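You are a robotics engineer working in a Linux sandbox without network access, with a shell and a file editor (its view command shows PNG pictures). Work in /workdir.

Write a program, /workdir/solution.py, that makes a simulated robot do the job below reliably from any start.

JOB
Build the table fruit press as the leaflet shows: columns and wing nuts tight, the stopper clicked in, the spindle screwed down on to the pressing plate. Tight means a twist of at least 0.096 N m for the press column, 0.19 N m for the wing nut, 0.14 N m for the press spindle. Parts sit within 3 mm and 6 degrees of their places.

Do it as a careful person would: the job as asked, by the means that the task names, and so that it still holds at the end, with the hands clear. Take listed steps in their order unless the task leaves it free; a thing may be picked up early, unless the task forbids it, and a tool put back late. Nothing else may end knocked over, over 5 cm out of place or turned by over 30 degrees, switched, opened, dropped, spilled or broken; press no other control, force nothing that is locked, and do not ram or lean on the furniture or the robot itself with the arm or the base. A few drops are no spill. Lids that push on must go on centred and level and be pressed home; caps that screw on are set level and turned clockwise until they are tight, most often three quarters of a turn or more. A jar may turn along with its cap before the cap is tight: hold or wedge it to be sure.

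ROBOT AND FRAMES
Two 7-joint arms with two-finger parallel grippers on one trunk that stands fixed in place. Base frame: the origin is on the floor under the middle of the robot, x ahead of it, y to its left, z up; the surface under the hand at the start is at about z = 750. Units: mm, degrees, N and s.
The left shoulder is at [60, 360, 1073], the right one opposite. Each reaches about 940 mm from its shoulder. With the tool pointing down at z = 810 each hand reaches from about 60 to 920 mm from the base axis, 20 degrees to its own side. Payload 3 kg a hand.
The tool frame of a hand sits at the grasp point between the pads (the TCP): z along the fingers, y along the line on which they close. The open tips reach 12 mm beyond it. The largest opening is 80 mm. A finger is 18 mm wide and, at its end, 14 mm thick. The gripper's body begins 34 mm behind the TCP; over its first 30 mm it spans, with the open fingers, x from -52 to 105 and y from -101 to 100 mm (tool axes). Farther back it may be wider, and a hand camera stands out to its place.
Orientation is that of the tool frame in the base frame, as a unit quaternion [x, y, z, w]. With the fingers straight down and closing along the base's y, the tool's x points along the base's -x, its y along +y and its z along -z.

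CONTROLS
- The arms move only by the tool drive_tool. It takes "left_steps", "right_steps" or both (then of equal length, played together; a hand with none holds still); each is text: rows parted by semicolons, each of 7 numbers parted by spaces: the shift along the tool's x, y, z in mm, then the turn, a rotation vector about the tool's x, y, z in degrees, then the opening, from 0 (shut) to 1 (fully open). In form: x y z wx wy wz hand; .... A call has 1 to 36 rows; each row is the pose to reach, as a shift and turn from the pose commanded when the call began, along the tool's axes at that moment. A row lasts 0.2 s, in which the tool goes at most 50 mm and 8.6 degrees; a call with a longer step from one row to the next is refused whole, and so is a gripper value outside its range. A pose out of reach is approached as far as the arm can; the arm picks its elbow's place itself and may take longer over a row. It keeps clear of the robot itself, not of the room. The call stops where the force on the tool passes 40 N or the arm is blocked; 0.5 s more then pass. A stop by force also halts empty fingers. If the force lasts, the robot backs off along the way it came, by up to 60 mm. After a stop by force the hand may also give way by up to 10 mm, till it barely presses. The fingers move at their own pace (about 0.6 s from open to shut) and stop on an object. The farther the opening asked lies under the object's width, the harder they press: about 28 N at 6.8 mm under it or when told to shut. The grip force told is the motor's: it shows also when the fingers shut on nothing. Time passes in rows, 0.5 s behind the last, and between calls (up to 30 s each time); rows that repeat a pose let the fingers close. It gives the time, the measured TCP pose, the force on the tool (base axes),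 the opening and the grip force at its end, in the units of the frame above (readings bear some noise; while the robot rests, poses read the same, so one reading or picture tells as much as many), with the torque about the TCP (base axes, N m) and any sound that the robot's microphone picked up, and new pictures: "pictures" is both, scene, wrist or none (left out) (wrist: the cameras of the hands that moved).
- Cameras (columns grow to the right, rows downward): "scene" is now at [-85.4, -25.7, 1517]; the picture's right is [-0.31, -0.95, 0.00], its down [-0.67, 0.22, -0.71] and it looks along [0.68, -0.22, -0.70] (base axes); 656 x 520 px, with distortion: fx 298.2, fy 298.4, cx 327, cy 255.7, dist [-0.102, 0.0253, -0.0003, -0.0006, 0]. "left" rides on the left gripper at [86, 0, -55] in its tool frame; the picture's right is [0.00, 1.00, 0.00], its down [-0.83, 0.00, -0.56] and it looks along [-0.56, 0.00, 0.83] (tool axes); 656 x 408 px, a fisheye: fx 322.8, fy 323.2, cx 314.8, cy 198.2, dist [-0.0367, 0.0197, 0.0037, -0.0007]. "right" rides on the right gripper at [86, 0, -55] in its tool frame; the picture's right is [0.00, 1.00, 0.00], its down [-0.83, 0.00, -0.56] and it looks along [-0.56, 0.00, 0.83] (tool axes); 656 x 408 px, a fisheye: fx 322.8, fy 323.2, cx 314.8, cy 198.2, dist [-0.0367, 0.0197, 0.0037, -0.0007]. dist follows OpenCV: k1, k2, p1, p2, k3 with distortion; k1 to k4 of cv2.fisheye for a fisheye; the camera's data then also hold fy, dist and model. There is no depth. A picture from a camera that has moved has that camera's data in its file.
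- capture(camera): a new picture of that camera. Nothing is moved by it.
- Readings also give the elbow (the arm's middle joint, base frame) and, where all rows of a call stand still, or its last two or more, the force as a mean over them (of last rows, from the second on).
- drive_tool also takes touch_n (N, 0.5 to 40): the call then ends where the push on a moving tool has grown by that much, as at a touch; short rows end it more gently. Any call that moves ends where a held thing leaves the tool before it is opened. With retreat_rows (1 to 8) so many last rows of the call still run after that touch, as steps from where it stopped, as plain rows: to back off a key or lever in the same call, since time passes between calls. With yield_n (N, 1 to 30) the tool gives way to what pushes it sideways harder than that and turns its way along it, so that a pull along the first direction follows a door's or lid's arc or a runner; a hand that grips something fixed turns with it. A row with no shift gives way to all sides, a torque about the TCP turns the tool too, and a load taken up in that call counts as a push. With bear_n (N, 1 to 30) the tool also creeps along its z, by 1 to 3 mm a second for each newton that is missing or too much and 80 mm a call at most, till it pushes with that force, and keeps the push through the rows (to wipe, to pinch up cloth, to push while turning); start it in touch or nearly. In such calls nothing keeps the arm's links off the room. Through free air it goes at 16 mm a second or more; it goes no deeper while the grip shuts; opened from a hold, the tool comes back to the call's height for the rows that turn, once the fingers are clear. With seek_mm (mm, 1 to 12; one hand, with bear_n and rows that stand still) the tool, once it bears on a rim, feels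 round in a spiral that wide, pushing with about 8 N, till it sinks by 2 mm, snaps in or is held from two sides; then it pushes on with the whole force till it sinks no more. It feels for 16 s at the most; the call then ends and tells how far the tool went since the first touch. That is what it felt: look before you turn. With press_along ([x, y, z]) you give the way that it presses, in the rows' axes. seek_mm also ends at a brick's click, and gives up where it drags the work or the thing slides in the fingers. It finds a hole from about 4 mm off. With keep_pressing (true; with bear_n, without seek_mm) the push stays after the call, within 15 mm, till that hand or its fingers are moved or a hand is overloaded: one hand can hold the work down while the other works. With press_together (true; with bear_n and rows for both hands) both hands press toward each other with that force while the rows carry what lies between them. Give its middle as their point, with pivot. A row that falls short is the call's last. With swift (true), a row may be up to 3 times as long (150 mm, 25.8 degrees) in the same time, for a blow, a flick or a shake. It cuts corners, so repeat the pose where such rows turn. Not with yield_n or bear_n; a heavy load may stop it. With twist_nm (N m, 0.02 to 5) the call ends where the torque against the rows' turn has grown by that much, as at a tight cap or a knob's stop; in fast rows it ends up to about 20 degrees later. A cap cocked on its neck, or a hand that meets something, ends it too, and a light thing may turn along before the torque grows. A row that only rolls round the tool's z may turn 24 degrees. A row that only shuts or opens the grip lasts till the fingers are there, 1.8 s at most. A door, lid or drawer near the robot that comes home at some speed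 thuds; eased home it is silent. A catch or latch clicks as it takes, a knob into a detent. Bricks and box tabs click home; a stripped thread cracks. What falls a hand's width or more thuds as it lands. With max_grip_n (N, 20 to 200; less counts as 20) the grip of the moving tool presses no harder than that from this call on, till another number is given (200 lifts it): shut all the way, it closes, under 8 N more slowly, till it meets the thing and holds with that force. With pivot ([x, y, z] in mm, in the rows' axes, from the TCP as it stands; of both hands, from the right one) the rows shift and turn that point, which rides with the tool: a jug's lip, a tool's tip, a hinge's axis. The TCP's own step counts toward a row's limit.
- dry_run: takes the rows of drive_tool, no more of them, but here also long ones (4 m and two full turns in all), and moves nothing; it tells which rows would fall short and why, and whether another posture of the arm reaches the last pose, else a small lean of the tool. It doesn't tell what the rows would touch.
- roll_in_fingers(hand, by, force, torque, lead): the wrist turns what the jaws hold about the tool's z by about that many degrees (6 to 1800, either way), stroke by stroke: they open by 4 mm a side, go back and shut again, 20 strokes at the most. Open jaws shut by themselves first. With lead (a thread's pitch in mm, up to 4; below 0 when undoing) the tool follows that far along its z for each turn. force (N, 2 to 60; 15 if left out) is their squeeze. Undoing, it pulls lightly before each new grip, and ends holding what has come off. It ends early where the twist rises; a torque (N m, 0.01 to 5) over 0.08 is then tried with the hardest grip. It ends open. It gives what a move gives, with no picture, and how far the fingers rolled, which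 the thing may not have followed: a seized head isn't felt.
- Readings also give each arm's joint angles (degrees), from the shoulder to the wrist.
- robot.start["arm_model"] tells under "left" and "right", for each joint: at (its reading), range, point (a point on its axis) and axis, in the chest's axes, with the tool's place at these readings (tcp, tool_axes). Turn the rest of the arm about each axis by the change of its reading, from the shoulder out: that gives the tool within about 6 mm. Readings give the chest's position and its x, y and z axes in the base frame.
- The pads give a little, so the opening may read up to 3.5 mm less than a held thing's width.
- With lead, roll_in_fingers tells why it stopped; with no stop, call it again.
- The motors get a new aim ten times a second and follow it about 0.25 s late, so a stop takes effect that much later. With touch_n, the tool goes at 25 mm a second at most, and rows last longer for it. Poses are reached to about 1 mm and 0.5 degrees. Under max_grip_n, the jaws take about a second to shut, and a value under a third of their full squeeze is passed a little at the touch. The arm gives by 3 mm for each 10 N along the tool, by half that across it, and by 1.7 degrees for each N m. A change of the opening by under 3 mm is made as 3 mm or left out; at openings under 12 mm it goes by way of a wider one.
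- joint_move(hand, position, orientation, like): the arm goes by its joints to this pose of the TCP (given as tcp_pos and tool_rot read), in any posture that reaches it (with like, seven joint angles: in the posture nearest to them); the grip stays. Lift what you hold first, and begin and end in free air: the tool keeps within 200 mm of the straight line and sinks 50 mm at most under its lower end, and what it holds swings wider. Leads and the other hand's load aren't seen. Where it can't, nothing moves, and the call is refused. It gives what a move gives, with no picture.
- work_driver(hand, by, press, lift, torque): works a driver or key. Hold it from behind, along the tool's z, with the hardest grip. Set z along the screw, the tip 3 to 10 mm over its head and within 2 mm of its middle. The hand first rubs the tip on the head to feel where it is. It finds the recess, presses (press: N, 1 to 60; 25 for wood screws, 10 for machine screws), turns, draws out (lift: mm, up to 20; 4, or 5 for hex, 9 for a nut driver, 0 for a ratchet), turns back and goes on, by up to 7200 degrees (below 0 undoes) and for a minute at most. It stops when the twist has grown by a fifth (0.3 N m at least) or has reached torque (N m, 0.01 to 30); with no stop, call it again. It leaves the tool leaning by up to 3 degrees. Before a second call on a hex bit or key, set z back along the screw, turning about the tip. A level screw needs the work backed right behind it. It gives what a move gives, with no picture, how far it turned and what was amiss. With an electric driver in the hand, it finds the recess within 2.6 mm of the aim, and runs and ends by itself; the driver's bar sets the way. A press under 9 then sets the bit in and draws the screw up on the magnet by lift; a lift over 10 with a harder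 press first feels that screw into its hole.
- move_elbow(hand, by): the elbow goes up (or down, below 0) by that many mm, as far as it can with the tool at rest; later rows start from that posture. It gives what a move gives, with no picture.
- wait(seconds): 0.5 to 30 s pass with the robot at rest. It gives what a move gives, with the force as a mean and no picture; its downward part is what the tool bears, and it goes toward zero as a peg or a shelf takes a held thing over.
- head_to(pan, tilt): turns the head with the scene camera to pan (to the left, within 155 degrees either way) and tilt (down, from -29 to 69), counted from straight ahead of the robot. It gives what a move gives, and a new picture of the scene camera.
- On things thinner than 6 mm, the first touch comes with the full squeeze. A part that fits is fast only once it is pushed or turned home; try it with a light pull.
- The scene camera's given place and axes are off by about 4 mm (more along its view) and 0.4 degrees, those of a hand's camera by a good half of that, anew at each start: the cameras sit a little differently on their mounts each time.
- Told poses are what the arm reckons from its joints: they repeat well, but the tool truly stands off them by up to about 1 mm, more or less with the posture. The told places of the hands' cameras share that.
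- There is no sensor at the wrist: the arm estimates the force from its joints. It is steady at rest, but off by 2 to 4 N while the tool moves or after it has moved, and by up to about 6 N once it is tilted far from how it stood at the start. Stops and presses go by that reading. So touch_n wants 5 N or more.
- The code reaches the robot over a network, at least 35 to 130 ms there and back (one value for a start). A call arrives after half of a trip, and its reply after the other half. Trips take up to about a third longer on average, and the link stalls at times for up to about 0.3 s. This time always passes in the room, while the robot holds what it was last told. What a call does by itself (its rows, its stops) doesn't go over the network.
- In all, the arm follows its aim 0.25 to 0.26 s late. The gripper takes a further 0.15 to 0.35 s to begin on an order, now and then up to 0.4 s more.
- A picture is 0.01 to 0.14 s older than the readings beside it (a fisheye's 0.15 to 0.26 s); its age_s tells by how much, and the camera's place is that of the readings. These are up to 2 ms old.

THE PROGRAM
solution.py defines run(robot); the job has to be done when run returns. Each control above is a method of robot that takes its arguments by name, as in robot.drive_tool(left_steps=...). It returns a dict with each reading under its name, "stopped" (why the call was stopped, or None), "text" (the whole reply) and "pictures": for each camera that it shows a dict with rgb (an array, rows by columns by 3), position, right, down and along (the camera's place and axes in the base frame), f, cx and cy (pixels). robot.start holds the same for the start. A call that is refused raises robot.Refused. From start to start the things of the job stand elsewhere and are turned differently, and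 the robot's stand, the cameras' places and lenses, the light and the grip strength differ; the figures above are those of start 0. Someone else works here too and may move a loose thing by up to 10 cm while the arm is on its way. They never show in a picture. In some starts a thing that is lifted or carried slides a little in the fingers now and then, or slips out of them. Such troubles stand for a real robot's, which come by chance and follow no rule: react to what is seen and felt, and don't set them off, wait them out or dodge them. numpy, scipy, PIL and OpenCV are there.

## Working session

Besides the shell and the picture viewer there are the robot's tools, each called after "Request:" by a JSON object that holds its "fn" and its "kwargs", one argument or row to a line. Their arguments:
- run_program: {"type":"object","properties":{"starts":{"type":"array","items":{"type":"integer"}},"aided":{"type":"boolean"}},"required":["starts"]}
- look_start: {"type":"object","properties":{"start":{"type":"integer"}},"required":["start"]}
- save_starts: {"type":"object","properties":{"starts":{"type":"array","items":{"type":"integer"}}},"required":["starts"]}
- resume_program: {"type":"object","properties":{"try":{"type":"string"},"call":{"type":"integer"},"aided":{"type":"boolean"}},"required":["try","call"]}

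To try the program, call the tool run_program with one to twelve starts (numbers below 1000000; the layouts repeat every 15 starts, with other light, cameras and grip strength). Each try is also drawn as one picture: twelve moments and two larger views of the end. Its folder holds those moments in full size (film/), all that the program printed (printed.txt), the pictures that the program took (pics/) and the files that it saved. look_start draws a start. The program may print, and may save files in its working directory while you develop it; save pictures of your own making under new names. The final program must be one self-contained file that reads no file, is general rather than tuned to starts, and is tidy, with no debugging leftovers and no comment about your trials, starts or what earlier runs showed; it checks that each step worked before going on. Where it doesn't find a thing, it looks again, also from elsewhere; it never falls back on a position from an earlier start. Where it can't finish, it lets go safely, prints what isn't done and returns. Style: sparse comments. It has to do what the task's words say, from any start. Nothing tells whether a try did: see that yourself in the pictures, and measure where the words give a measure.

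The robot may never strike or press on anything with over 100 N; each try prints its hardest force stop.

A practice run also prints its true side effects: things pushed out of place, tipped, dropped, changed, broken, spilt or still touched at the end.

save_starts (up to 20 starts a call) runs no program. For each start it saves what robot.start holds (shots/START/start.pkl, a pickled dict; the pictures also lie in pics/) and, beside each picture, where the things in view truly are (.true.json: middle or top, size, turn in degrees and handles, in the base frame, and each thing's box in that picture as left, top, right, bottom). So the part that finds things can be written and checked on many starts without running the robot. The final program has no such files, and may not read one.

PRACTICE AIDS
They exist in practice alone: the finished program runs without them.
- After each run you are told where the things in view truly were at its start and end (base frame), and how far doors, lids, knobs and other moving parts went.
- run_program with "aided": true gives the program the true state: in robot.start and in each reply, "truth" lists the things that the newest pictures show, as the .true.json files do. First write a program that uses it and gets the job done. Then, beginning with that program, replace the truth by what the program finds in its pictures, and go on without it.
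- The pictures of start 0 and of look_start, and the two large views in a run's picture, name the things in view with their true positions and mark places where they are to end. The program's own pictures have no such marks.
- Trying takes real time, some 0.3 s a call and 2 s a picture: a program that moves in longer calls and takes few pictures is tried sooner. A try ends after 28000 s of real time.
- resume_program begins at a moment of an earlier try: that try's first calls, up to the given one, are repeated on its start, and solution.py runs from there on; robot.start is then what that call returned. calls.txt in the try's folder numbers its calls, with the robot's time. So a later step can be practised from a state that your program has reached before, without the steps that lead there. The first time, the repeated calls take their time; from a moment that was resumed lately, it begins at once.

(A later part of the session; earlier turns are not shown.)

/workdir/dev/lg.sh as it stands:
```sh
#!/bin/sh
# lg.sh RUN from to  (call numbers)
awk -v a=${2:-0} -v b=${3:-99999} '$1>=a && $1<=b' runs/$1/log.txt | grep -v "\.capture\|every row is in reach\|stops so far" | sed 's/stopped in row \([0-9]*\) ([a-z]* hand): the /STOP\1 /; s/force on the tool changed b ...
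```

Request:
{"fn": "run_program", "kwargs": {
  "starts": [305,307,311,313,300,301,302,303,304,309,312,314]
}}

```text
start 305: the program ran to its end; ended at 1701 s after 946 calls; force stops 2, the hardest at 40 N; side effects: tp nut1 on the floor; picture: runs/026_start305/film.png
truly, at the start (base frame, mm): basket slat middle [652.0, 212.0, 808.0], turned 0.0 degrees; basket slat middle [652.0, 166.0, 808.0], turned 0.0 degrees; basket slat middle [652.0, 120.0, 808.0], turned 0.0 degrees; basket slat middle [652.0, 74.0, 808.0], turned 0.0 degrees; basket slat middle [652.0, 28.0, 808.0], turned 0.0 degrees; basket slat middle [708.0, 212.0, 808.0], turned 0.0 degrees; basket slat middle [708.0, 166.0, 808.0], turned 0.0 degrees; basket slat middle [708.0, 120.0, 808.0], turned 0.0 degrees; basket slat middle [708.0, 74.0, 808.0], turned 0.0 degrees; basket slat middle [708.0, 28.0, 808.0], turned 0.0 degrees; basket hoop middle [827.0, 233.0, 771.0], turned 142.0 degrees; pressing plate middle [911.0, -512.0, 811.0], turned -164.0 degrees; cross bar middle [880.0, -160.0, 783.0], turned -90.0 degrees; drain stopper middle [751.0, -529.0, 770.0], turned -110.0 degrees; press column middle [715.0, -350.0, 825.0], turned -90.0 degrees; press column middle [780.0, -350.0, 825.0], turned -90.0 degrees
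truly, at the end (base frame, mm): basket slat middle [690.0, -189.0, 828.0], turned 36.0 degrees; basket slat middle [780.0, -159.0, 828.0], turned -1.0 degrees; basket slat middle [690.0, -130.0, 828.0], turned -36.0 degrees; basket slat middle [771.0, -189.0, 828.0], turned -36.0 degrees; basket slat middle [746.0, -207.0, 828.0], turned 108.0 degrees; basket slat middle [681.0, -159.0, 828.0], turned 0.0 degrees; basket slat middle [715.0, -112.0, 828.0], turned 108.0 degrees; basket slat middle [771.0, -130.0, 828.0], turned 36.0 degrees; basket slat middle [715.0, -207.0, 828.0], turned -108.0 degrees; basket slat middle [746.0, -112.0, 828.0], turned -108.0 degrees; basket hoop middle [730.0, -159.0, 864.0], turned 90.0 degrees; pressing plate middle [731.0, -158.0, 835.0], turned 99.0 degrees; cross bar middle [731.0, -159.0, 907.0], turned -90.0 degrees; drain stopper middle [659.0, -159.0, 799.0], turned 135.0 degrees; press column middle [731.0, -54.0, 862.0], turned -60.0 degrees; press column middle [730.0, -264.0, 862.0], turned -75.0 degrees
799 nut: it left the fingers
881 nut: it left the fingers
1101 nut: it is not to be found
1386 nut: it is not to be found
1611 nut: it is not to be found
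1700 time cap

start 307: the program ran to its end; ended at 1161 s after 788 calls; force stops 0; side effects: none; picture: runs/026_start307/film.png
truly, at the start (base frame, mm): basket slat middle [552.0, 312.0, 808.0], turned 0.0 degrees; basket slat middle [552.0, 266.0, 808.0], turned 0.0 degrees; basket slat middle [552.0, 220.0, 808.0], turned 0.0 degrees; basket slat middle [552.0, 174.0, 808.0], turned 0.0 degrees; basket slat middle [552.0, 128.0, 808.0], turned 0.0 degrees; basket slat middle [608.0, 312.0, 808.0], turned 0.0 degrees; basket slat middle [608.0, 266.0, 808.0], turned 0.0 degrees; basket slat middle [608.0, 220.0, 808.0], turned 0.0 degrees; basket slat middle [608.0, 174.0, 808.0], turned 0.0 degrees; basket slat middle [608.0, 128.0, 808.0], turned 0.0 degrees; basket hoop middle [737.0, 219.0, 771.0], turned -44.0 degrees; pressing plate middle [723.0, -430.0, 811.0], turned -177.0 degrees; cross bar middle [780.0, -60.0, 783.0], turned -90.0 degrees; drain stopper middle [722.0, -283.0, 770.0], turned -7.0 degrees; press column middle [615.0, -250.0, 825.0], turned -90.0 degrees; press column middle [680.0, -250.0, 825.0], turned -90.0 degrees
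truly, at the end (base frame, mm): basket slat middle [679.0, -59.0, 829.0], turned 0.0 degrees; basket slat middle [589.0, -88.0, 828.0], turned 36.0 degrees; basket slat middle [645.0, -12.0, 828.0], turned 72.0 degrees; basket slat middle [614.0, -107.0, 828.0], turned -108.0 degrees; basket slat middle [670.0, -31.0, 829.0], turned 36.0 degrees; basket slat middle [580.0, -59.0, 828.0], turned 0.0 degrees; basket slat middle [669.0, -88.0, 829.0], turned -36.0 degrees; basket slat middle [590.0, -30.0, 828.0], turned 144.0 degrees; basket slat middle [615.0, -12.0, 828.0], turned -72.0 degrees; basket slat middle [645.0, -106.0, 829.0], turned -72.0 degrees; basket hoop middle [627.0, -59.0, 865.0], turned 91.0 degrees; pressing plate middle [628.0, -59.0, 835.0], turned -153.0 degrees; cross bar middle [630.0, -60.0, 907.0], turned -90.0 degrees; drain stopper middle [559.0, -59.0, 799.0], turned 16.0 degrees; press column middle [629.0, -164.0, 862.0], turned -69.0 degrees; press column middle [630.0, 46.0, 862.0], turned -75.0 degrees
105 nut: it left the fingers
261 column: it does not sit right
941 nut: the hand was stopped while it went back
1043 spindle: it is no longer where it was
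1161 The press is built.

start 311: the program ran to its end; ended at 1105 s after 712 calls; force stops 0; side effects: none; picture: runs/026_start311/film.png
truly, at the start (base frame, mm): basket slat middle [552.0, 262.0, 808.0], turned 0.0 degrees; basket slat middle [552.0, 216.0, 808.0], turned 0.0 degrees; basket slat middle [552.0, 170.0, 808.0], turned 0.0 degrees; basket slat middle [552.0, 124.0, 808.0], turned 0.0 degrees; basket slat middle [552.0, 78.0, 808.0], turned 0.0 degrees; basket slat middle [608.0, 262.0, 808.0], turned 0.0 degrees; basket slat middle [608.0, 216.0, 808.0], turned 0.0 degrees; basket slat middle [608.0, 170.0, 808.0], turned 0.0 degrees; basket slat middle [608.0, 124.0, 808.0], turned 0.0 degrees; basket slat middle [608.0, 78.0, 808.0], turned 0.0 degrees; basket hoop middle [825.0, 237.0, 771.0], turned -124.0 degrees; pressing plate middle [723.0, -419.0, 811.0], turned -151.0 degrees; cross bar middle [780.0, -110.0, 783.0], turned -90.0 degrees; drain stopper middle [587.0, -544.0, 758.0], turned -58.0 degrees; press column middle [615.0, -300.0, 825.0], turned -90.0 degrees; press column middle [680.0, -300.0, 825.0], turned -90.0 degrees
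truly, at the end (base frame, mm): basket slat middle [588.0, -139.0, 828.0], turned 36.0 degrees; basket slat middle [588.0, -81.0, 828.0], turned 144.0 degrees; basket slat middle [613.0, -158.0, 828.0], turned 72.0 degrees; basket slat middle [644.0, -157.0, 828.0], turned -72.0 degrees; basket slat middle [644.0, -63.0, 828.0], turned 72.0 degrees; basket slat middle [578.0, -110.0, 828.0], turned 0.0 degrees; basket slat middle [678.0, -110.0, 828.0], turned 0.0 degrees; basket slat middle [669.0, -80.0, 828.0], turned 36.0 degrees; basket slat middle [669.0, -139.0, 828.0], turned -36.0 degrees; basket slat middle [613.0, -62.0, 828.0], turned 108.0 degrees; basket hoop middle [628.0, -111.0, 864.0], turned -90.0 degrees; pressing plate middle [628.0, -110.0, 835.0], turned -134.0 degrees; cross bar middle [629.0, -110.0, 907.0], turned -90.0 degrees; drain stopper middle [558.0, -110.0, 799.0], turned 165.0 degrees; press column middle [629.0, -215.0, 862.0], turned -75.0 degrees; press column middle [629.0, -5.0, 862.0], turned -73.0 degrees
1104 The press is built.

start 313: the program ran to its end; ended at 670 s after 464 calls; force stops 0; side effects: none; picture: runs/026_start313/film.png
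truly, at the start (base frame, mm): basket slat middle [602.0, 362.0, 808.0], turned 0.0 degrees; basket slat middle [602.0, 316.0, 808.0], turned 0.0 degrees; basket slat middle [602.0, 270.0, 808.0], turned 0.0 degrees; basket slat middle [602.0, 224.0, 808.0], turned 0.0 degrees; basket slat middle [602.0, 178.0, 808.0], turned 0.0 degrees; basket slat middle [658.0, 362.0, 808.0], turned 0.0 degrees; basket slat middle [658.0, 316.0, 808.0], turned 0.0 degrees; basket slat middle [658.0, 270.0, 808.0], turned 0.0 degrees; basket slat middle [658.0, 224.0, 808.0], turned 0.0 degrees; basket slat middle [658.0, 178.0, 808.0], turned 0.0 degrees; basket hoop middle [838.0, 385.0, 768.0], turned -88.0 degrees; pressing plate middle [658.0, -410.0, 811.0], turned 10.0 degrees; cross bar middle [830.0, -10.0, 783.0], turned -90.0 degrees; drain stopper middle [516.0, 66.0, 758.0], turned 159.0 degrees; press column middle [665.0, -200.0, 825.0], turned -90.0 degrees; press column middle [730.0, -200.0, 825.0], turned -90.0 degrees
truly, at the end (base frame, mm): basket slat middle [729.0, -11.0, 828.0], turned 0.0 degrees; basket slat middle [639.0, -39.0, 828.0], turned 36.0 degrees; basket slat middle [695.0, 37.0, 828.0], turned 72.0 degrees; basket slat middle [664.0, 37.0, 828.0], turned -72.0 degrees; basket slat middle [577.0, 241.0, 766.0], turned 174.0 degrees; basket slat middle [630.0, -10.0, 828.0], turned 0.0 degrees; basket slat middle [720.0, -39.0, 828.0], turned -36.0 degrees; basket slat middle [639.0, 19.0, 828.0], turned 144.0 degrees; basket slat middle [664.0, -58.0, 828.0], turned -108.0 degrees; basket slat middle [695.0, -58.0, 828.0], turned -72.0 degrees; basket hoop middle [839.0, 385.0, 768.0], turned -88.0 degrees; pressing plate middle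 [658.0, -410.0, 811.0], turned 10.0 degrees; cross bar middle [830.0, -10.0, 783.0], turned -90.0 degrees; drain stopper middle [609.0, -10.0, 799.0], turned -142.0 degrees; press column middle [679.0, -115.0, 862.0], turned -75.0 degrees; press column middle [680.0, 95.0, 862.0], turned -75.0 degrees
471 slat: it left the fingers
490 slat: no hand gets at it
507 slat: no hand gets at it
523 slat: no hand gets at it
540 slat: no hand gets at it
557 slat: no hand gets at it
573 slat: no hand gets at it
590 slat: no hand gets at it
606 slat: no hand gets at it
622 slat: no hand gets at it
638 slat: no hand gets at it
654 slat: no hand gets at it
667 Stopped: the slat could not be mounted
670 Not done: slat, hoop, plate, bar, nut, nut, spindle

start 300: the program ran to its end; ended at 997 s after 690 calls; force stops 0; side effects: none; picture: runs/026_start300/film.png
truly, at the start (base frame, mm): basket slat middle [552.0, 162.0, 808.0], turned 0.0 degrees; basket slat middle [552.0, 116.0, 808.0], turned 0.0 degrees; basket slat middle [552.0, 70.0, 808.0], turned 0.0 degrees; basket slat middle [552.0, 24.0, 808.0], turned 0.0 degrees; basket slat middle [552.0, -22.0, 808.0], turned 0.0 degrees; basket slat middle [608.0, 162.0, 808.0], turned 0.0 degrees; basket slat middle [608.0, 116.0, 808.0], turned 0.0 degrees; basket slat middle [608.0, 70.0, 808.0], turned 0.0 degrees; basket slat middle [608.0, 24.0, 808.0], turned 0.0 degrees; basket slat middle [608.0, -22.0, 808.0], turned 0.0 degrees; basket hoop middle [763.0, 124.0, 771.0], turned -133.0 degrees; pressing plate middle [792.0, -420.0, 811.0], turned -8.0 degrees; cross bar middle [780.0, -210.0, 783.0], turned -90.0 degrees; drain stopper middle [513.0, -365.0, 770.0], turned -148.0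 degrees; press column middle [615.0, -400.0, 825.0], turned -90.0 degrees; press column middle [680.0, -400.0, 825.0], turned -90.0 degrees
truly, at the end (base frame, mm): basket slat middle [681.0, -211.0, 828.0], turned 0.0 degrees; basket slat middle [615.0, -258.0, 828.0], turned 72.0 degrees; basket slat middle [590.0, -239.0, 828.0], turned -144.0 degrees; basket slat middle [646.0, -163.0, 828.0], turned -109.0 degrees; basket slat middle [646.0, -258.0, 828.0], turned 108.0 degrees; basket slat middle [581.0, -210.0, 828.0], turned 0.0 degrees; basket slat middle [591.0, -181.0, 828.0], turned -36.0 degrees; basket slat middle [671.0, -181.0, 828.0], turned 36.0 degrees; basket slat middle [671.0, -239.0, 828.0], turned -36.0 degrees; basket slat middle [615.0, -163.0, 828.0], turned 108.0 degrees; basket hoop middle [632.0, -210.0, 864.0], turned -90.0 degrees; pressing plate middle [631.0, -211.0, 835.0], turned 8.0 degrees; cross bar middle [631.0, -210.0, 907.0], turned -90.0 degrees; drain stopper middle [560.0, -210.0, 799.0], turned 144.0 degrees; press column middle [630.0, -315.0, 862.0], turned -90.0 degrees; press column middle [631.0, -105.0, 862.0], turned -75.0 degrees
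997 The press is built.

start 301: the program ran to its end; ended at 1021 s after 696 calls; force stops 0; side effects: none; picture: runs/026_start301/film.png
truly, at the start (base frame, mm): basket slat middle [552.0, 312.0, 808.0], turned 0.0 degrees; basket slat middle [552.0, 266.0, 808.0], turned 0.0 degrees; basket slat middle [552.0, 220.0, 808.0], turned 0.0 degrees; basket slat middle [552.0, 174.0, 808.0], turned 0.0 degrees; basket slat middle [552.0, 128.0, 808.0], turned 0.0 degrees; basket slat middle [608.0, 312.0, 808.0], turned 0.0 degrees; basket slat middle [608.0, 266.0, 808.0], turned 0.0 degrees; basket slat middle [608.0, 220.0, 808.0], turned 0.0 degrees; basket slat middle [608.0, 174.0, 808.0], turned 0.0 degrees; basket slat middle [608.0, 128.0, 808.0], turned 0.0 degrees; basket hoop middle [816.0, 263.0, 771.0], turned -120.0 degrees; pressing plate middle [699.0, -492.0, 807.0], turned 157.0 degrees; cross bar middle [780.0, -60.0, 783.0], turned -90.0 degrees; drain stopper middle [802.0, -231.0, 770.0], turned -19.0 degrees; press column middle [615.0, -250.0, 825.0], turned -90.0 degrees; press column middle [680.0, -250.0, 825.0], turned -90.0 degrees
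truly, at the end (base frame, mm): basket slat middle [680.0, -61.0, 828.0], turned 0.0 degrees; basket slat middle [670.0, -90.0, 828.0], turned -36.0 degrees; basket slat middle [645.0, -14.0, 828.0], turned 72.0 degrees; basket slat middle [645.0, -108.0, 828.0], turned 108.0 degrees; basket slat middle [670.0, -32.0, 828.0], turned 36.0 degrees; basket slat middle [580.0, -61.0, 828.0], turned 0.0 degrees; basket slat middle [590.0, -90.0, 828.0], turned 36.0 degrees; basket slat middle [589.0, -31.0, 828.0], turned 144.0 degrees; basket slat middle [614.0, -108.0, 828.0], turned 72.0 degrees; basket slat middle [614.0, -14.0, 828.0], turned 108.0 degrees; basket hoop middle [630.0, -61.0, 864.0], turned -89.0 degrees; pressing plate middle [631.0, -61.0, 835.0], turned 141.0 degrees; cross bar middle [629.0, -61.0, 907.0], turned -90.0 degrees; drain stopper middle [559.0, -61.0, 799.0], turned 155.0 degrees; press column middle [630.0, -166.0, 862.0], turned -75.0 degrees; press column middle [630.0, 44.0, 862.0], turned -74.0 degrees
736 nut: it is no longer where it was
1020 The press is built.

start 302: the program ran to its end; ended at 1080 s after 757 calls; force stops 1, the hardest at 40 N; side effects: none; picture: runs/026_start302/film.png
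truly, at the start (base frame, mm): basket slat middle [552.0, 262.0, 808.0], turned 0.0 degrees; basket slat middle [552.0, 216.0, 808.0], turned 0.0 degrees; basket slat middle [552.0, 170.0, 808.0], turned 0.0 degrees; basket slat middle [552.0, 124.0, 808.0], turned 0.0 degrees; basket slat middle [552.0, 78.0, 808.0], turned 0.0 degrees; basket slat middle [608.0, 262.0, 808.0], turned 0.0 degrees; basket slat middle [608.0, 216.0, 808.0], turned 0.0 degrees; basket slat middle [608.0, 170.0, 808.0], turned 0.0 degrees; basket slat middle [608.0, 124.0, 808.0], turned 0.0 degrees; basket slat middle [608.0, 78.0, 808.0], turned 0.0 degrees; basket hoop middle [790.0, 272.0, 769.0], turned -134.0 degrees; pressing plate middle [643.0, -485.0, 811.0], turned -165.0 degrees; cross bar middle [780.0, -110.0, 783.0], turned -90.0 degrees; drain stopper middle [725.0, -318.0, 770.0], turned 26.0 degrees; press column middle [615.0, -300.0, 825.0], turned -90.0 degrees; press column middle [680.0, -300.0, 825.0], turned -90.0 degrees
truly, at the end (base frame, mm): basket slat middle [681.0, -111.0, 828.0], turned 0.0 degrees; basket slat middle [591.0, -81.0, 828.0], turned 145.0 degrees; basket slat middle [616.0, -158.0, 828.0], turned 71.0 degrees; basket slat middle [647.0, -63.0, 828.0], turned -108.0 degrees; basket slat middle [616.0, -64.0, 828.0], turned 108.0 degrees; basket slat middle [582.0, -111.0, 828.0], turned 0.0 degrees; basket slat middle [591.0, -140.0, 828.0], turned 36.0 degrees; basket slat middle [672.0, -81.0, 828.0], turned 36.0 degrees; basket slat middle [672.0, -140.0, 828.0], turned -36.0 degrees; basket slat middle [647.0, -159.0, 828.0], turned -72.0 degrees; basket hoop middle [633.0, -111.0, 864.0], turned -90.0 degrees; pressing plate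 middle [632.0, -112.0, 835.0], turned -134.0 degrees; cross bar middle [631.0, -111.0, 907.0], turned -90.0 degrees; drain stopper middle [561.0, -111.0, 799.0], turned 148.0 degrees; press column middle [632.0, -216.0, 862.0], turned -75.0 degrees; press column middle [631.0, -6.0, 862.0], turned 58.0 degrees
198 column: it left the fingers
245 column: it left the fingers
1079 The press is built.

start 303: the program ran to its end; ended at 1703 s after 918 calls; force stops 0; side effects: tp stopper on the floor; picture: runs/026_start303/film.png
truly, at the start (base frame, mm): basket slat middle [552.0, 212.0, 808.0], turned 0.0 degrees; basket slat middle [552.0, 166.0, 808.0], turned 0.0 degrees; basket slat middle [552.0, 120.0, 808.0], turned 0.0 degrees; basket slat middle [552.0, 74.0, 808.0], turned 0.0 degrees; basket slat middle [552.0, 28.0, 808.0], turned 0.0 degrees; basket slat middle [608.0, 212.0, 808.0], turned 0.0 degrees; basket slat middle [608.0, 166.0, 808.0], turned 0.0 degrees; basket slat middle [608.0, 120.0, 808.0], turned 0.0 degrees; basket slat middle [608.0, 74.0, 808.0], turned 0.0 degrees; basket slat middle [608.0, 28.0, 808.0], turned 0.0 degrees; basket hoop middle [792.0, 123.0, 771.0], turned 2.0 degrees; pressing plate middle [747.0, -505.0, 811.0], turned -152.0 degrees; cross bar middle [780.0, -160.0, 783.0], turned -90.0 degrees; drain stopper middle [806.0, -318.0, 770.0], turned 50.0 degrees; press column middle [615.0, -350.0, 825.0], turned -90.0 degrees; press column middle [680.0, -350.0, 825.0], turned -90.0 degrees
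truly, at the end (base frame, mm): basket slat middle [552.0, 212.0, 808.0], turned 0.0 degrees; basket slat middle [552.0, 166.0, 808.0], turned 0.0 degrees; basket slat middle [552.0, 120.0, 808.0], turned 0.0 degrees; basket slat middle [552.0, 74.0, 808.0], turned 0.0 degrees; basket slat middle [552.0, 28.0, 808.0], turned 0.0 degrees; basket slat middle [608.0, 212.0, 808.0], turned 0.0 degrees; basket slat middle [608.0, 166.0, 808.0], turned 0.0 degrees; basket slat middle [608.0, 120.0, 808.0], turned 0.0 degrees; basket slat middle [608.0, 74.0, 808.0], turned 0.0 degrees; basket slat middle [608.0, 28.0, 808.0], turned 0.0 degrees; basket hoop middle [792.0, 123.0, 771.0], turned 2.0 degrees; pressing plate middle [747.0, -505.0, 811.0], turned -152.0 degrees; cross bar middle [683.0, -615.0, 761.0], turned 180.0 degrees; drain stopper middle [574.0, -506.0, 9.0], turned -98.0 degrees; press column middle [615.0, -350.0, 825.0], turned -90.0 degrees; press column middle [680.0, -350.0, 825.0], turned -90.0 degrees
127 stopper: it left the fingers
340 stopper: it is not to be found
889 stopper: it is not to be found
1170 stopper: it is no longer where it was
1460 stopper: it is not to be found
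1673 stopper: it is not to be found
1702 time cap

start 304: the program ran to its end; ended at 1128 s after 761 calls; force stops 0; side effects: none; picture: runs/026_start304/film.png
truly, at the start (base frame, mm): basket slat middle [552.0, 162.0, 808.0], turned 0.0 degrees; basket slat middle [552.0, 116.0, 808.0], turned 0.0 degrees; basket slat middle [552.0, 70.0, 808.0], turned 0.0 degrees; basket slat middle [552.0, 24.0, 808.0], turned 0.0 degrees; basket slat middle [552.0, -22.0, 808.0], turned 0.0 degrees; basket slat middle [608.0, 162.0, 808.0], turned 0.0 degrees; basket slat middle [608.0, 116.0, 808.0], turned 0.0 degrees; basket slat middle [608.0, 70.0, 808.0], turned 0.0 degrees; basket slat middle [608.0, 24.0, 808.0], turned 0.0 degrees; basket slat middle [608.0, -22.0, 808.0], turned 0.0 degrees; basket hoop middle [802.0, 165.0, 769.0], turned -39.0 degrees; pressing plate middle [720.0, -584.0, 811.0], turned 60.0 degrees; cross bar middle [780.0, -210.0, 783.0], turned -90.0 degrees; drain stopper middle [512.0, -139.0, 770.0], turned -137.0 degrees; press column middle [615.0, -400.0, 825.0], turned -90.0 degrees; press column middle [680.0, -400.0, 825.0], turned -90.0 degrees
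truly, at the end (base frame, mm): basket slat middle [579.0, -211.0, 828.0], turned 0.0 degrees; basket slat middle [669.0, -182.0, 828.0], turned 36.0 degrees; basket slat middle [669.0, -240.0, 828.0], turned -36.0 degrees; basket slat middle [644.0, -163.0, 828.0], turned -107.0 degrees; basket slat middle [613.0, -259.0, 828.0], turned 72.0 degrees; basket slat middle [588.0, -182.0, 828.0], turned -36.0 degrees; basket slat middle [678.0, -211.0, 828.0], turned 0.0 degrees; basket slat middle [588.0, -241.0, 828.0], turned -144.0 degrees; basket slat middle [644.0, -258.0, 828.0], turned -72.0 degrees; basket slat middle [613.0, -164.0, 828.0], turned 108.0 degrees; basket hoop middle [629.0, -212.0, 864.0], turned -90.0 degrees; pressing plate middle [629.0, -211.0, 835.0], turned 93.0 degrees; cross bar middle [629.0, -212.0, 907.0], turned -90.0 degrees; drain stopper middle [558.0, -211.0, 799.0], turned -171.0 degrees; press column middle [629.0, -316.0, 862.0], turned -89.0 degrees; press column middle [629.0, -106.0, 862.0], turned -90.0 degrees
1012 spindle: it is no longer where it was
1127 The press is built.

start 309: the program ran to its end; ended at 971 s after 691 calls; force stops 0; side effects: none; picture: runs/026_start309/film.png
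truly, at the start (base frame, mm): basket slat middle [552.0, 212.0, 808.0], turned 0.0 degrees; basket slat middle [552.0, 166.0, 808.0], turned 0.0 degrees; basket slat middle [552.0, 120.0, 808.0], turned 0.0 degrees; basket slat middle [552.0, 74.0, 808.0], turned 0.0 degrees; basket slat middle [552.0, 28.0, 808.0], turned 0.0 degrees; basket slat middle [608.0, 212.0, 808.0], turned 0.0 degrees; basket slat middle [608.0, 166.0, 808.0], turned 0.0 degrees; basket slat middle [608.0, 120.0, 808.0], turned 0.0 degrees; basket slat middle [608.0, 74.0, 808.0], turned 0.0 degrees; basket slat middle [608.0, 28.0, 808.0], turned 0.0 degrees; basket hoop middle [690.0, 173.0, 771.0], turned 0.0 degrees; pressing plate middle [650.0, -592.0, 807.0], turned 13.0 degrees; cross bar middle [780.0, -160.0, 783.0], turned -90.0 degrees; drain stopper middle [510.0, -454.0, 770.0], turned -146.0 degrees; press column middle [615.0, -350.0, 825.0], turned -90.0 degrees; press column middle [680.0, -350.0, 825.0], turned -90.0 degrees
truly, at the end (base frame, mm): basket slat middle [590.0, -189.0, 828.0], turned 36.0 degrees; basket slat middle [671.0, -130.0, 828.0], turned 36.0 degrees; basket slat middle [671.0, -189.0, 828.0], turned -36.0 degrees; basket slat middle [615.0, -112.0, 828.0], turned 108.0 degrees; basket slat middle [646.0, -112.0, 828.0], turned 72.0 degrees; basket slat middle [581.0, -159.0, 828.0], turned 0.0 degrees; basket slat middle [681.0, -159.0, 828.0], turned 0.0 degrees; basket slat middle [591.0, -130.0, 828.0], turned -36.0 degrees; basket slat middle [646.0, -207.0, 828.0], turned -72.0 degrees; basket slat middle [615.0, -207.0, 828.0], turned 72.0 degrees; basket hoop middle [631.0, -159.0, 864.0], turned -90.0 degrees; pressing plate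 middle [631.0, -160.0, 835.0], turned -2.0 degrees; cross bar middle [631.0, -161.0, 907.0], turned -90.0 degrees; drain stopper middle [560.0, -159.0, 799.0], turned 15.0 degrees; press column middle [631.0, -55.0, 862.0], turned -60.0 degrees; press column middle [631.0, -265.0, 862.0], turned -75.0 degrees
838 spindle: it left the fingers
970 The press is built.

start 312: the program ran to its end; ended at 1031 s after 693 calls; force stops 0; side effects: none; picture: runs/026_start312/film.png
truly, at the start (base frame, mm): basket slat middle [552.0, 312.0, 808.0], turned 0.0 degrees; basket slat middle [552.0, 266.0, 808.0], turned 0.0 degrees; basket slat middle [552.0, 220.0, 808.0], turned 0.0 degrees; basket slat middle [552.0, 174.0, 808.0], turned 0.0 degrees; basket slat middle [552.0, 128.0, 808.0], turned 0.0 degrees; basket slat middle [608.0, 312.0, 808.0], turned 0.0 degrees; basket slat middle [608.0, 266.0, 808.0], turned 0.0 degrees; basket slat middle [608.0, 220.0, 808.0], turned 0.0 degrees; basket slat middle [608.0, 174.0, 808.0], turned 0.0 degrees; basket slat middle [608.0, 128.0, 808.0], turned 0.0 degrees; basket hoop middle [752.0, 245.0, 771.0], turned 78.0 degrees; pressing plate middle [793.0, -280.0, 811.0], turned -74.0 degrees; cross bar middle [780.0, -60.0, 783.0], turned -90.0 degrees; drain stopper middle [825.0, -50.0, 767.0], turned 14.0 degrees; press column middle [615.0, -250.0, 825.0], turned -90.0 degrees; press column middle [680.0, -250.0, 825.0], turned -90.0 degrees
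truly, at the end (base frame, mm): basket slat middle [679.0, -60.0, 828.0], turned 0.0 degrees; basket slat middle [670.0, -90.0, 828.0], turned -36.0 degrees; basket slat middle [644.0, -13.0, 828.0], turned 72.0 degrees; basket slat middle [644.0, -108.0, 828.0], turned 108.0 degrees; basket slat middle [669.0, -31.0, 828.0], turned 36.0 degrees; basket slat middle [579.0, -61.0, 828.0], turned 0.0 degrees; basket slat middle [589.0, -89.0, 828.0], turned 36.0 degrees; basket slat middle [589.0, -31.0, 828.0], turned 144.0 degrees; basket slat middle [614.0, -13.0, 828.0], turned -72.0 degrees; basket slat middle [614.0, -108.0, 828.0], turned 72.0 degrees; basket hoop middle [630.0, -61.0, 864.0], turned 90.0 degrees; pressing plate middle [629.0, -60.0, 835.0], turned -65.0 degrees; cross bar middle [628.0, -61.0, 907.0], turned -90.0 degrees; drain stopper middle [558.0, -60.0, 799.0], turned -34.0 degrees; press column middle [629.0, -166.0, 862.0], turned -75.0 degrees; press column middle [629.0, 44.0, 862.0], turned -74.0 degrees
523 hoop: it is no longer where it was
1031 The press is built.

start 314: the program ran to its end; ended at 1082 s after 766 calls; force stops 0; side effects: none; picture: runs/026_start314/film.png
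truly, at the start (base frame, mm): basket slat middle [602.0, 212.0, 808.0], turned 0.0 degrees; basket slat middle [602.0, 166.0, 808.0], turned 0.0 degrees; basket slat middle [602.0, 120.0, 808.0], turned 0.0 degrees; basket slat middle [602.0, 74.0, 808.0], turned 0.0 degrees; basket slat middle [602.0, 28.0, 808.0], turned 0.0 degrees; basket slat middle [658.0, 212.0, 808.0], turned 0.0 degrees; basket slat middle [658.0, 166.0, 808.0], turned 0.0 degrees; basket slat middle [658.0, 120.0, 808.0], turned 0.0 degrees; basket slat middle [658.0, 74.0, 808.0], turned 0.0 degrees; basket slat middle [658.0, 28.0, 808.0], turned 0.0 degrees; basket hoop middle [829.0, 198.0, 771.0], turned 163.0 degrees; pressing plate middle [809.0, -532.0, 811.0], turned 23.0 degrees; cross bar middle [830.0, -160.0, 783.0], turned -90.0 degrees; drain stopper middle [731.0, -387.0, 770.0], turned -3.0 degrees; press column middle [665.0, -350.0, 825.0], turned -90.0 degrees; press column middle [730.0, -350.0, 825.0], turned -90.0 degrees
truly, at the end (base frame, mm): basket slat middle [640.0, -131.0, 828.0], turned 144.0 degrees; basket slat middle [731.0, -161.0, 828.0], turned 0.0 degrees; basket slat middle [665.0, -209.0, 828.0], turned 72.0 degrees; basket slat middle [696.0, -114.0, 828.0], turned -108.0 degrees; basket slat middle [696.0, -209.0, 828.0], turned -72.0 degrees; basket slat middle [630.0, -161.0, 828.0], turned 0.0 degrees; basket slat middle [640.0, -190.0, 828.0], turned 36.0 degrees; basket slat middle [721.0, -132.0, 828.0], turned 36.0 degrees; basket slat middle [721.0, -190.0, 828.0], turned -36.0 degrees; basket slat middle [665.0, -113.0, 828.0], turned 108.0 degrees; basket hoop middle [680.0, -161.0, 864.0], turned 90.0 degrees; pressing plate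 middle [681.0, -162.0, 835.0], turned 50.0 degrees; cross bar middle [681.0, -162.0, 907.0], turned -90.0 degrees; drain stopper middle [609.0, -161.0, 799.0], turned 22.0 degrees; press column middle [681.0, -56.0, 862.0], turned -60.0 degrees; press column middle [680.0, -266.0, 862.0], turned -75.0 degrees
1082 The press is built.
```

```bash
cd /workdir; for r in 305 303 313 307 302 309; do f=runs/026_start$r/log.txt; for n in $(grep "PRINT.*left the fingers" $f | awk '{print $1}'); do echo "== $r $n"; W=175 sh dev/lg.sh 026_start$r $((n-11)) $n | grep "LEG\|shut\|transfer/pick\|STOP\|PRINT\|see_load" | sed 's/ q \[[^]]*\]//; s/; the commanded.*//'; done; done
```

```text
== 305 546
 538 765.0 LEG right c8.1 R [567.3 -377.6 764.2] L20 Y-4 -> spot[641.7 -547.2 779.3] L48 Y-129 grip[0.8 4.5 16.3] w38.4 short2
 543 794.0 .r lower_round/feel n6 [566.5 -377.2 764.8] L20 Y-4 g50.6 F [-3 1 0] T0.00 STOP6 touch
 545 797.9 .r pick/shut n17 [567.3 -377.7 768.2] L20 Y-5 g37.8 F [0 1 -2] T-0.18 STOP11 held thing left the tool
 546 799.4 .r transfer/pick n2 [567.5 -378.1 791.9] L20 Y-5 g0.0 F [-2 1 -1] T-0.27 
 546 799.4 PRINT nut: it left the fingers
== 305 569
 561 833.5 LEG right c11.6 R [573.3 -381.2 770.5] L22 Y-13 -> spot[631.8 -548.6 780.5] L44 Y-145 grip[9.2 11.2 12.1] w27.5 short9
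 566 870.8 .r lower_round/feel n6 [573.3 -380.8 771.2] L23 Y-13 g40.0 F [-1 2 1] T-0.04 STOP6 touch
 568 880.4 .r pick/shut n17 [572.3 -379.7 771.9] L22 Y-13 g33.3 F [-2 1 -1] T-0.03 STOP15 force on the tool passed its limit at 40 N (the readin
 569 881.6 .r transfer/pick n2 [572 -379.6 796.2] L22 Y-13 g0.0 F [-3 2 -0] T-0.33 STOP2 held thing left the tool
 569 881.6 PRINT nut: it left the fingers
== 303 95
 84 113.5 LEG right c4.9 [528 -552.7 777.1] L34 Y31 -> seat[564.9 -159.9 815.9] L53 Y-3 grip[-1.3 6.2 36.1] w17.5 short4
 87 117.9 EV16 fit:pick STOPPER 0.00 [558.5 -534.3 768.2] t86.0 y-60 d[0.1 0 0 ] r[0 0 -0.4] 
 90 121.8 .r lower_round/feel n3 [527.8 -553.4 776.9] L33 Y31 g29.4 F [-1 1 -1] T-0.02 STOP2 touch
 92 123.8 .r pick/shut n2 [527.8 -553.4 776.9] L33 Y31 g16.4 F [-1 1 -1] T-0.02 
 93 124.8 .r transfer/pick n2 [527.3 -553 801.2] L33 Y31 g16.4 F [-2 2 2] T-0.18 
 95 127.0 .r travel/go n18 [542 -395.9 920.7] L11 Y17 g0.0 F [0 0 1] T0.08 STOP8 held thing left the tool
 95 127.0 PRINT stopper: it left the fingers
== 313 364
 355 460.4 LEG right c0.8 [601.5 177.1 846.6] L7 Y90 -> seat[719.3 18.8 866.5] L7 Y126 grip[0 -0.4 81 ] w8.4 short0
 361 468.8 .r pick/shut n2 [601.3 179.2 845.7] L7 Y89 g8.5 F [1 -2 0] T0.08 
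 362 469.7 .r transfer/pick n2 [601.3 179.3 869.8] L6 Y89 g8.5 F [2 -1 -1] T-0.09 
 364 471.2 .r travel/go n15 [601.6 179.2 1026.6] L7 Y89 g0.0 F [1 0 -0] T-0.05 STOP5 held thing left the tool
 364 471.2 PRINT slat: it left the fingers
== 307 71
 61 80.2 LEG right c24.2 R [467.4 -404.1 762.5] L4 Y12 -> spot[505.5 -551.2 762.4] L4 Y14 grip[-0.4 7.6 9.7] w38.4 short6
 66 96.1 .r lower_round/feel n6 [466.8 -403.9 763.1] L4 Y12 g49.9 F [-1 1 2] T0.14 STOP6 touch
 68 101.0 .r pick/shut n17 [467.9 -403.7 764 ] L4 Y12 g37.9 F [-1 0 0] T0.10 
 69 102.0 .r transfer/pick n2 [467.8 -404 787.8] L4 Y12 g37.9 F [-1 0 -1] T0.01 
 71 105.7 .r travel/go n14 [505.2 -551.2 773.4] L4 Y14 g28.3 F [0 0 0] T0.07 STOP14 held thing left the tool
 71 105.7 PRINT nut: it left the fingers
== 302 147
 138 189.3 LEG right c0.2 [680.7 -300 858.8] L0 Y60 -> seat[631 -5.1 898.6] L0 Y75 grip[0 0 97] w15.7 short0
 144 196.0 .r pick/shut n2 [682.3 -298.9 859.6] L0 Y60 g15.5 F [-1 0 -1] T0.05 
 145 196.9 .r transfer/pick n2 [682.1 -299.2 882.7] L0 Y60 g15.5 F [1 0 -2] T-0.12 
 147 198.5 .r travel/go n18 [681.4 -294 1042.2] L0 Y61 g0.0 F [0 1 1] T-0.06 STOP6 held thing left the tool
 147 198.5 PRINT column: it left the fingers
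== 302 188
 179 234.8 LEG right c0.1 [541.3 -449.7 858.8] L0 Y30 -> seat[631 -5.1 898.6] L0 Y75 grip[0 0 97] w15.7 short0
 185 241.7 .r pick/shut n2 [542.9 -450.1 859.1] L1 Y30 g15.2 F [1 2 -0] T0.10 
 186 242.7 .r transfer/pick n2 [542.2 -450 882.4] L1 Y30 g15.2 F [1 2 -2] T0.00 
 188 245.1 .r travel/go n20 [581.7 -254 978.1] L0 Y50 g0.0 F [1 1 -2] T0.01 STOP9 held thing left the tool
 188 245.1 PRINT column: it left the fingers
== 309 608
 597 823.9 LEG right c7.8 R [754.2 -516.1 778.7] L34 Y89 -> stand[618.9 -473.8 809.9] L53 Y-67 grip[1.1 8.3 46.2] w11.5 short6
 603 832.3 .r lower_round/feel n3 [755.2 -515.9 777.4] L34 Y89 g23.6 F [1 0 4] T-0.09 STOP3 touch
 605 836.0 .r pick/shut n11 [755.4 -515.9 777.4] L34 Y89 g11.2 F [2 1 4] T-0.08 
 606 837.0 .r transfer/pick n2 [754.1 -515.9 801.7] L34 Y89 g11.2 F [1 1 -1] T-0.10 
 608 838.3 .r travel/go n20 [754.3 -516.3 912 ] L34 Y89 g0.0 F [0 0 2] T-0.01 STOP3 held thing left the tool
 608 838.3 PRINT spindle: it left the fingers
```

```bash
cd /workdir; grep -n "NUT" runs/026_start305/log.txt | cut -c1-140 | head -24; cat dev/ev.py | head -40; ls runs/026_start305/pics | wc -l; cat runs/026_start305/calls.txt | sed -n '543,547p;568,569p' | cut -c1-400
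```

```text
64:  52   48.0 EV9 take_stock NUT 0.37 [ 602.3 -480.8  760.7] t0.0 y154  
65:  52   48.0 EV10 take_stock NUT 0.31 [ 584.  -379.7  757. ] t90.0 y-96  
804: 474  642.4 EV106 close_in NUT 0.36 [ 602.7 -480.6  760.7] t0.0 y155  
812: 478  647.0 EV107 fit:pick NUT 0.00 [ 602.8 -480.6  760.7] t0.0 y154 d[ 0.1 -0.  -0. ] r[ 0.  -0.  -0.5] 
822: 485  656.1 EV108 see_load NUT 0.09 [ 730.7 -264.   934.5] t0.1 y-120 d[0. 0. 0.] r[0. 0. 0.] 
874: 531  759.7 EV110 inspect NUT 0.39 [ 730.1 -263.4  912.8] t0.4 y-136 d[-0.  -0.3  0.6] r[ 0.4 -0.  31.2] 
885: 537  765.0 EV111 close_in NUT 0.30 [ 582.6 -379.2  756.9] t80.1 y-94  
893: 541  790.8 EV112 fit:pick NUT 0.00 [ 582.5 -378.9  756.9] t80.1 y-94 d[-0.1  0.3  0. ] r[ 0.   0.  -0.3] 
911: 554  806.8 EV113 close_in NUT 0.29 [ 584.9 -376.9  756.9] t82.5 y-94  
918: 560  833.5 EV114 close_in NUT 0.33 [ 585.9 -377.3  757. ] t90.0 y-95  
926: 564  867.6 EV115 fit:pick NUT 0.00 [ 585.9 -377.4  757. ] t90.0 y-95 d[ 0. -0.  0.] r[ 0.   0.  -0.1] 
944: 577  889.0 EV116 close_in NUT 0.17 [ 681.3 -236.7  790.6] t137.7 y136  
951: 583  913.7 EV117 close_in NUT 0.13 [ 700.1 -234.2  794.7] t132.8 y-2  
990: 621  974.8 EV118 find NUT 0.18 [1070.2 -275.4  772.5] t139.1 y32  
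991: 621  974.8 EV119 close_in NUT 0.00 None  
992: 621  974.8 EV120 close_in NUT 0.00 None  
993: 621  974.8 EV121 close_in NUT 0.00 None  
1002: 629 1004.1 EV122 close_in NUT 0.14 [ 663.8 -288.8  789. ] t84.2 y79  
1009: 635 1030.3 EV123 close_in NUT 0.13 [ 666.6 -235.3  791.6] t124.0 y-31  
1052: 677 1101.4 EV124 find NUT 0.22 [1145.3 -288.   761.5] t124.0 y179  
1053: 677 1101.4 EV125 close_in NUT 0.00 None  
1054: 677 1101.4 EV126 close_in NUT 0.00 None  
1055: 677 1101.4 EV127 close_in NUT 0.00 None  
1069: 687 1132.3 EV128 close_in NUT 0.20 [ 671.2 -266.8  799.9] t129.5 y-94  
"""python3 dev/ev.py RUN EV[:r] ...  -> /tmp/ev.png ; red = start pose, cyan = result"""
import sys,pickle,re,os
sys.path.insert(0,'/workdir/dev')
from dl import *
def folder(r): return glob.glob('/workdir/runs/%s'%r)[0]
def pics(r):
    d=folder(r); caps=[int(l.split()[0]) for l in open(d+'/log.txt') if ' .capture ' in l or ' head_to' in l]
    fs=sorted(f for f in glob.glob(d+'/pics/*.png') if not os.path.basename(f).startswith('000_'))
    fs.sort(key=lambda f:int(os.path.basename(f).split('_')[0]))
    return dict(zip(caps,fs))
def events(r): return pickle.load(open(folder(r)+'/events.pkl','rb'))
def unpack(r,k):
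    e=events(r)[k]; P=pics(r); views=[]
    for n,side,pose,gap in e['views']:
        if side=='scene': continue
        v=View(camlib.load(P[n]),np.eye(4),gap); v.pose=pose; v.n=n; views.append(v)
    return e,getattr(sol,e['shape']),views,[Thing(getattr(sol,s),p) for s,p in e['things']]
def tile(v,shape,poses,things,at,r,size=330):
    rp=r*323/norm(at-v.eye); s=size/2/rp; o=v.project(np.array(at,float))-rp
    im=cv2.warpAffine(np.float32(v.rgb),np.float32([[s,0,-o[0]*s],[0,s,-o[1]*s]]),(size,size),flags=cv2.INTER_CUBIC)
    im=np.ascontiguousarray((255*np.clip(im/255,0,1)**.8).astype(np.uint8))
    for pose,col in poses:
        if pose is None: continue
        b=v.blockers(things,carry(pose,shape.middle),shape.radius)
        Pp,T,L=v.outline(shape,pose,b)
        for p,q in zip(v.project(Pp-T*.4),v.project(Pp+T*.4)):
            cv2.line(im,tuple(((p-o)*s*16).astype(int)),tuple(((q-o)*s*16).astype(int)),col,1,cv2.LINE_AA,4)
    return im
def save(ims,cols=4,f='/tmp/ev.png'):
    h=max(i.shape[0] for i in ims); w=max(i.shape[1] for i in ims); rows=-(-len(ims)//cols); out=np.zeros((rows*h,min(cols,len(ims))*w,3),np.uint8)
    for k,i in enumerate(ims): out[k//cols*h:k//cols*h+i.shape[0],k%cols*w:k%cols*w+i.shape[1]]=i
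    cv2.imwrite(f,out[...,::-1])
if __name__=='__main__':
    ims=[]; run=None
    for a in sys.argv[1:]:
        if '_' in a: run=a; continue
        k,*r=a.split(':'); e,shape,views,things=unpack(run,int(k)); p=e['p1'] if e['p1'] is not None else e['p0']
        at=carry(p,shape.middle)
        for v in sorted([v for v in views if v.inside(v.project(at))],key=lambda v:norm(v.eye-at))[:int(r[1]) if len(r)>1 else 3]:
            im=tile(v,shape,[(e['p0'],(255,0,0)),(e['p1'],(0,255,255))],things,at,float(r[0]) if r and r[0] else shape.radius*1.3+14)
432
543 794.0 s drive_tool
544 794.8 s drive_tool
545 797.9 s drive_tool
546 799.4 s drive_tool
547 800.9 s drive_tool
568 880.4 s drive_tool
569 881.6 s drive_tool
```

```bash
cd /workdir; python3 dev/ev.py 026_start305 10::1 111::2 112::1 113::1 114::2 115::1; W=230 sh dev/lg.sh 026_start305 542 546;  W=330 sh dev/lg.sh 026_start305 565 572
```

```text
 542 791.8 .r pick/lower_round n1 [559.5 -376.4 787 ] L20 Y-4 g50.6 F [-1 1 0] T0.08 q [0, 26, 0, 146, 7, -12, -3] 
 543 794.0 .r lower_round/feel n6 [566.5 -377.2 764.8] L20 Y-4 g50.6 F [-3 1 0] T0.00 q [0, 30, 0, 143, 7, -14, -3] STOP6 touch
 544 794.8 .r pick/lower_round n1 [566.5 -377.3 765.4] L20 Y-4 g50.6 F [-3 1 -1] T0.02 q [0, 30, 0, 143, 7, -14, -3] 
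 545 797.9 .r pick/shut n17 [567.3 -377.7 768.2] L20 Y-5 g37.8 F [0 1 -2] T-0.18 q [-1, 30, 0, 143, 7, -14, -3] STOP11 held thing left the tool; the commanded pose is now the measured one 
 546 799.4 .r transfer/pick n2 [567.5 -378.1 791.9] L20 Y-5 g0.0 F [-2 1 -1] T-0.27 q [0, 25, 0, 145, 7, -11, -3] 
 546 799.4 PRINT nut: it left the fingers
 565 868.7 .r pick/lower_round n1 [564.1 -379.6 792.7] L22 Y-13 g40.0 F [-3 2 0] T0.01 q [8, 26, -7, 146, 11, -14, 4] 
 566 870.8 .r lower_round/feel n6 [573.3 -380.8 771.2] L23 Y-13 g40.0 F [-1 2 1] T-0.04 q [8, 31, -6, 143, 10, -15, 5] STOP6 touch
 567 871.6 .r pick/lower_round n1 [573.3 -380.8 772.4] L23 Y-13 g40.0 F [-1 1 1] T-0.05 q [8, 30, -6, 143, 11, -15, 5] 
 568 880.4 .r pick/shut n17 [572.3 -379.7 771.9] L22 Y-13 g33.3 F [-2 1 -1] T-0.03 q [7, 30, -6, 143, 10, -15, 4] STOP15 force on the tool passed its limit at 40 N (the readings are from after th 
 569 881.6 .r transfer/pick n2 [572 -379.6 796.2] L22 Y-13 g0.0 F [-3 2 -0] T-0.33 q [9, 26, -8, 144, 11, -12, 4] STOP2 held thing left the tool; the commanded pose is now the measured one 
 569 881.6 PRINT nut: it left the fingers
 570 883.0 .r free_hand/fingers n2 [572 -379.7 796.3] L22 Y-13 g14.1 F [-3 2 -0] T-0.34 q [9, 26, -8, 144, 11, -12, 4] thud 
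 571 884.6 .r free_hand/back_off n4 [558.9 -376.6 828.7] L22 Y-13 g14.1 F [-2 2 2] T-0.07 q [15, 19, -12, 148, 12, -9, 3] 
 571 884.6 > advance nut
 571 884.6 > find nut
```

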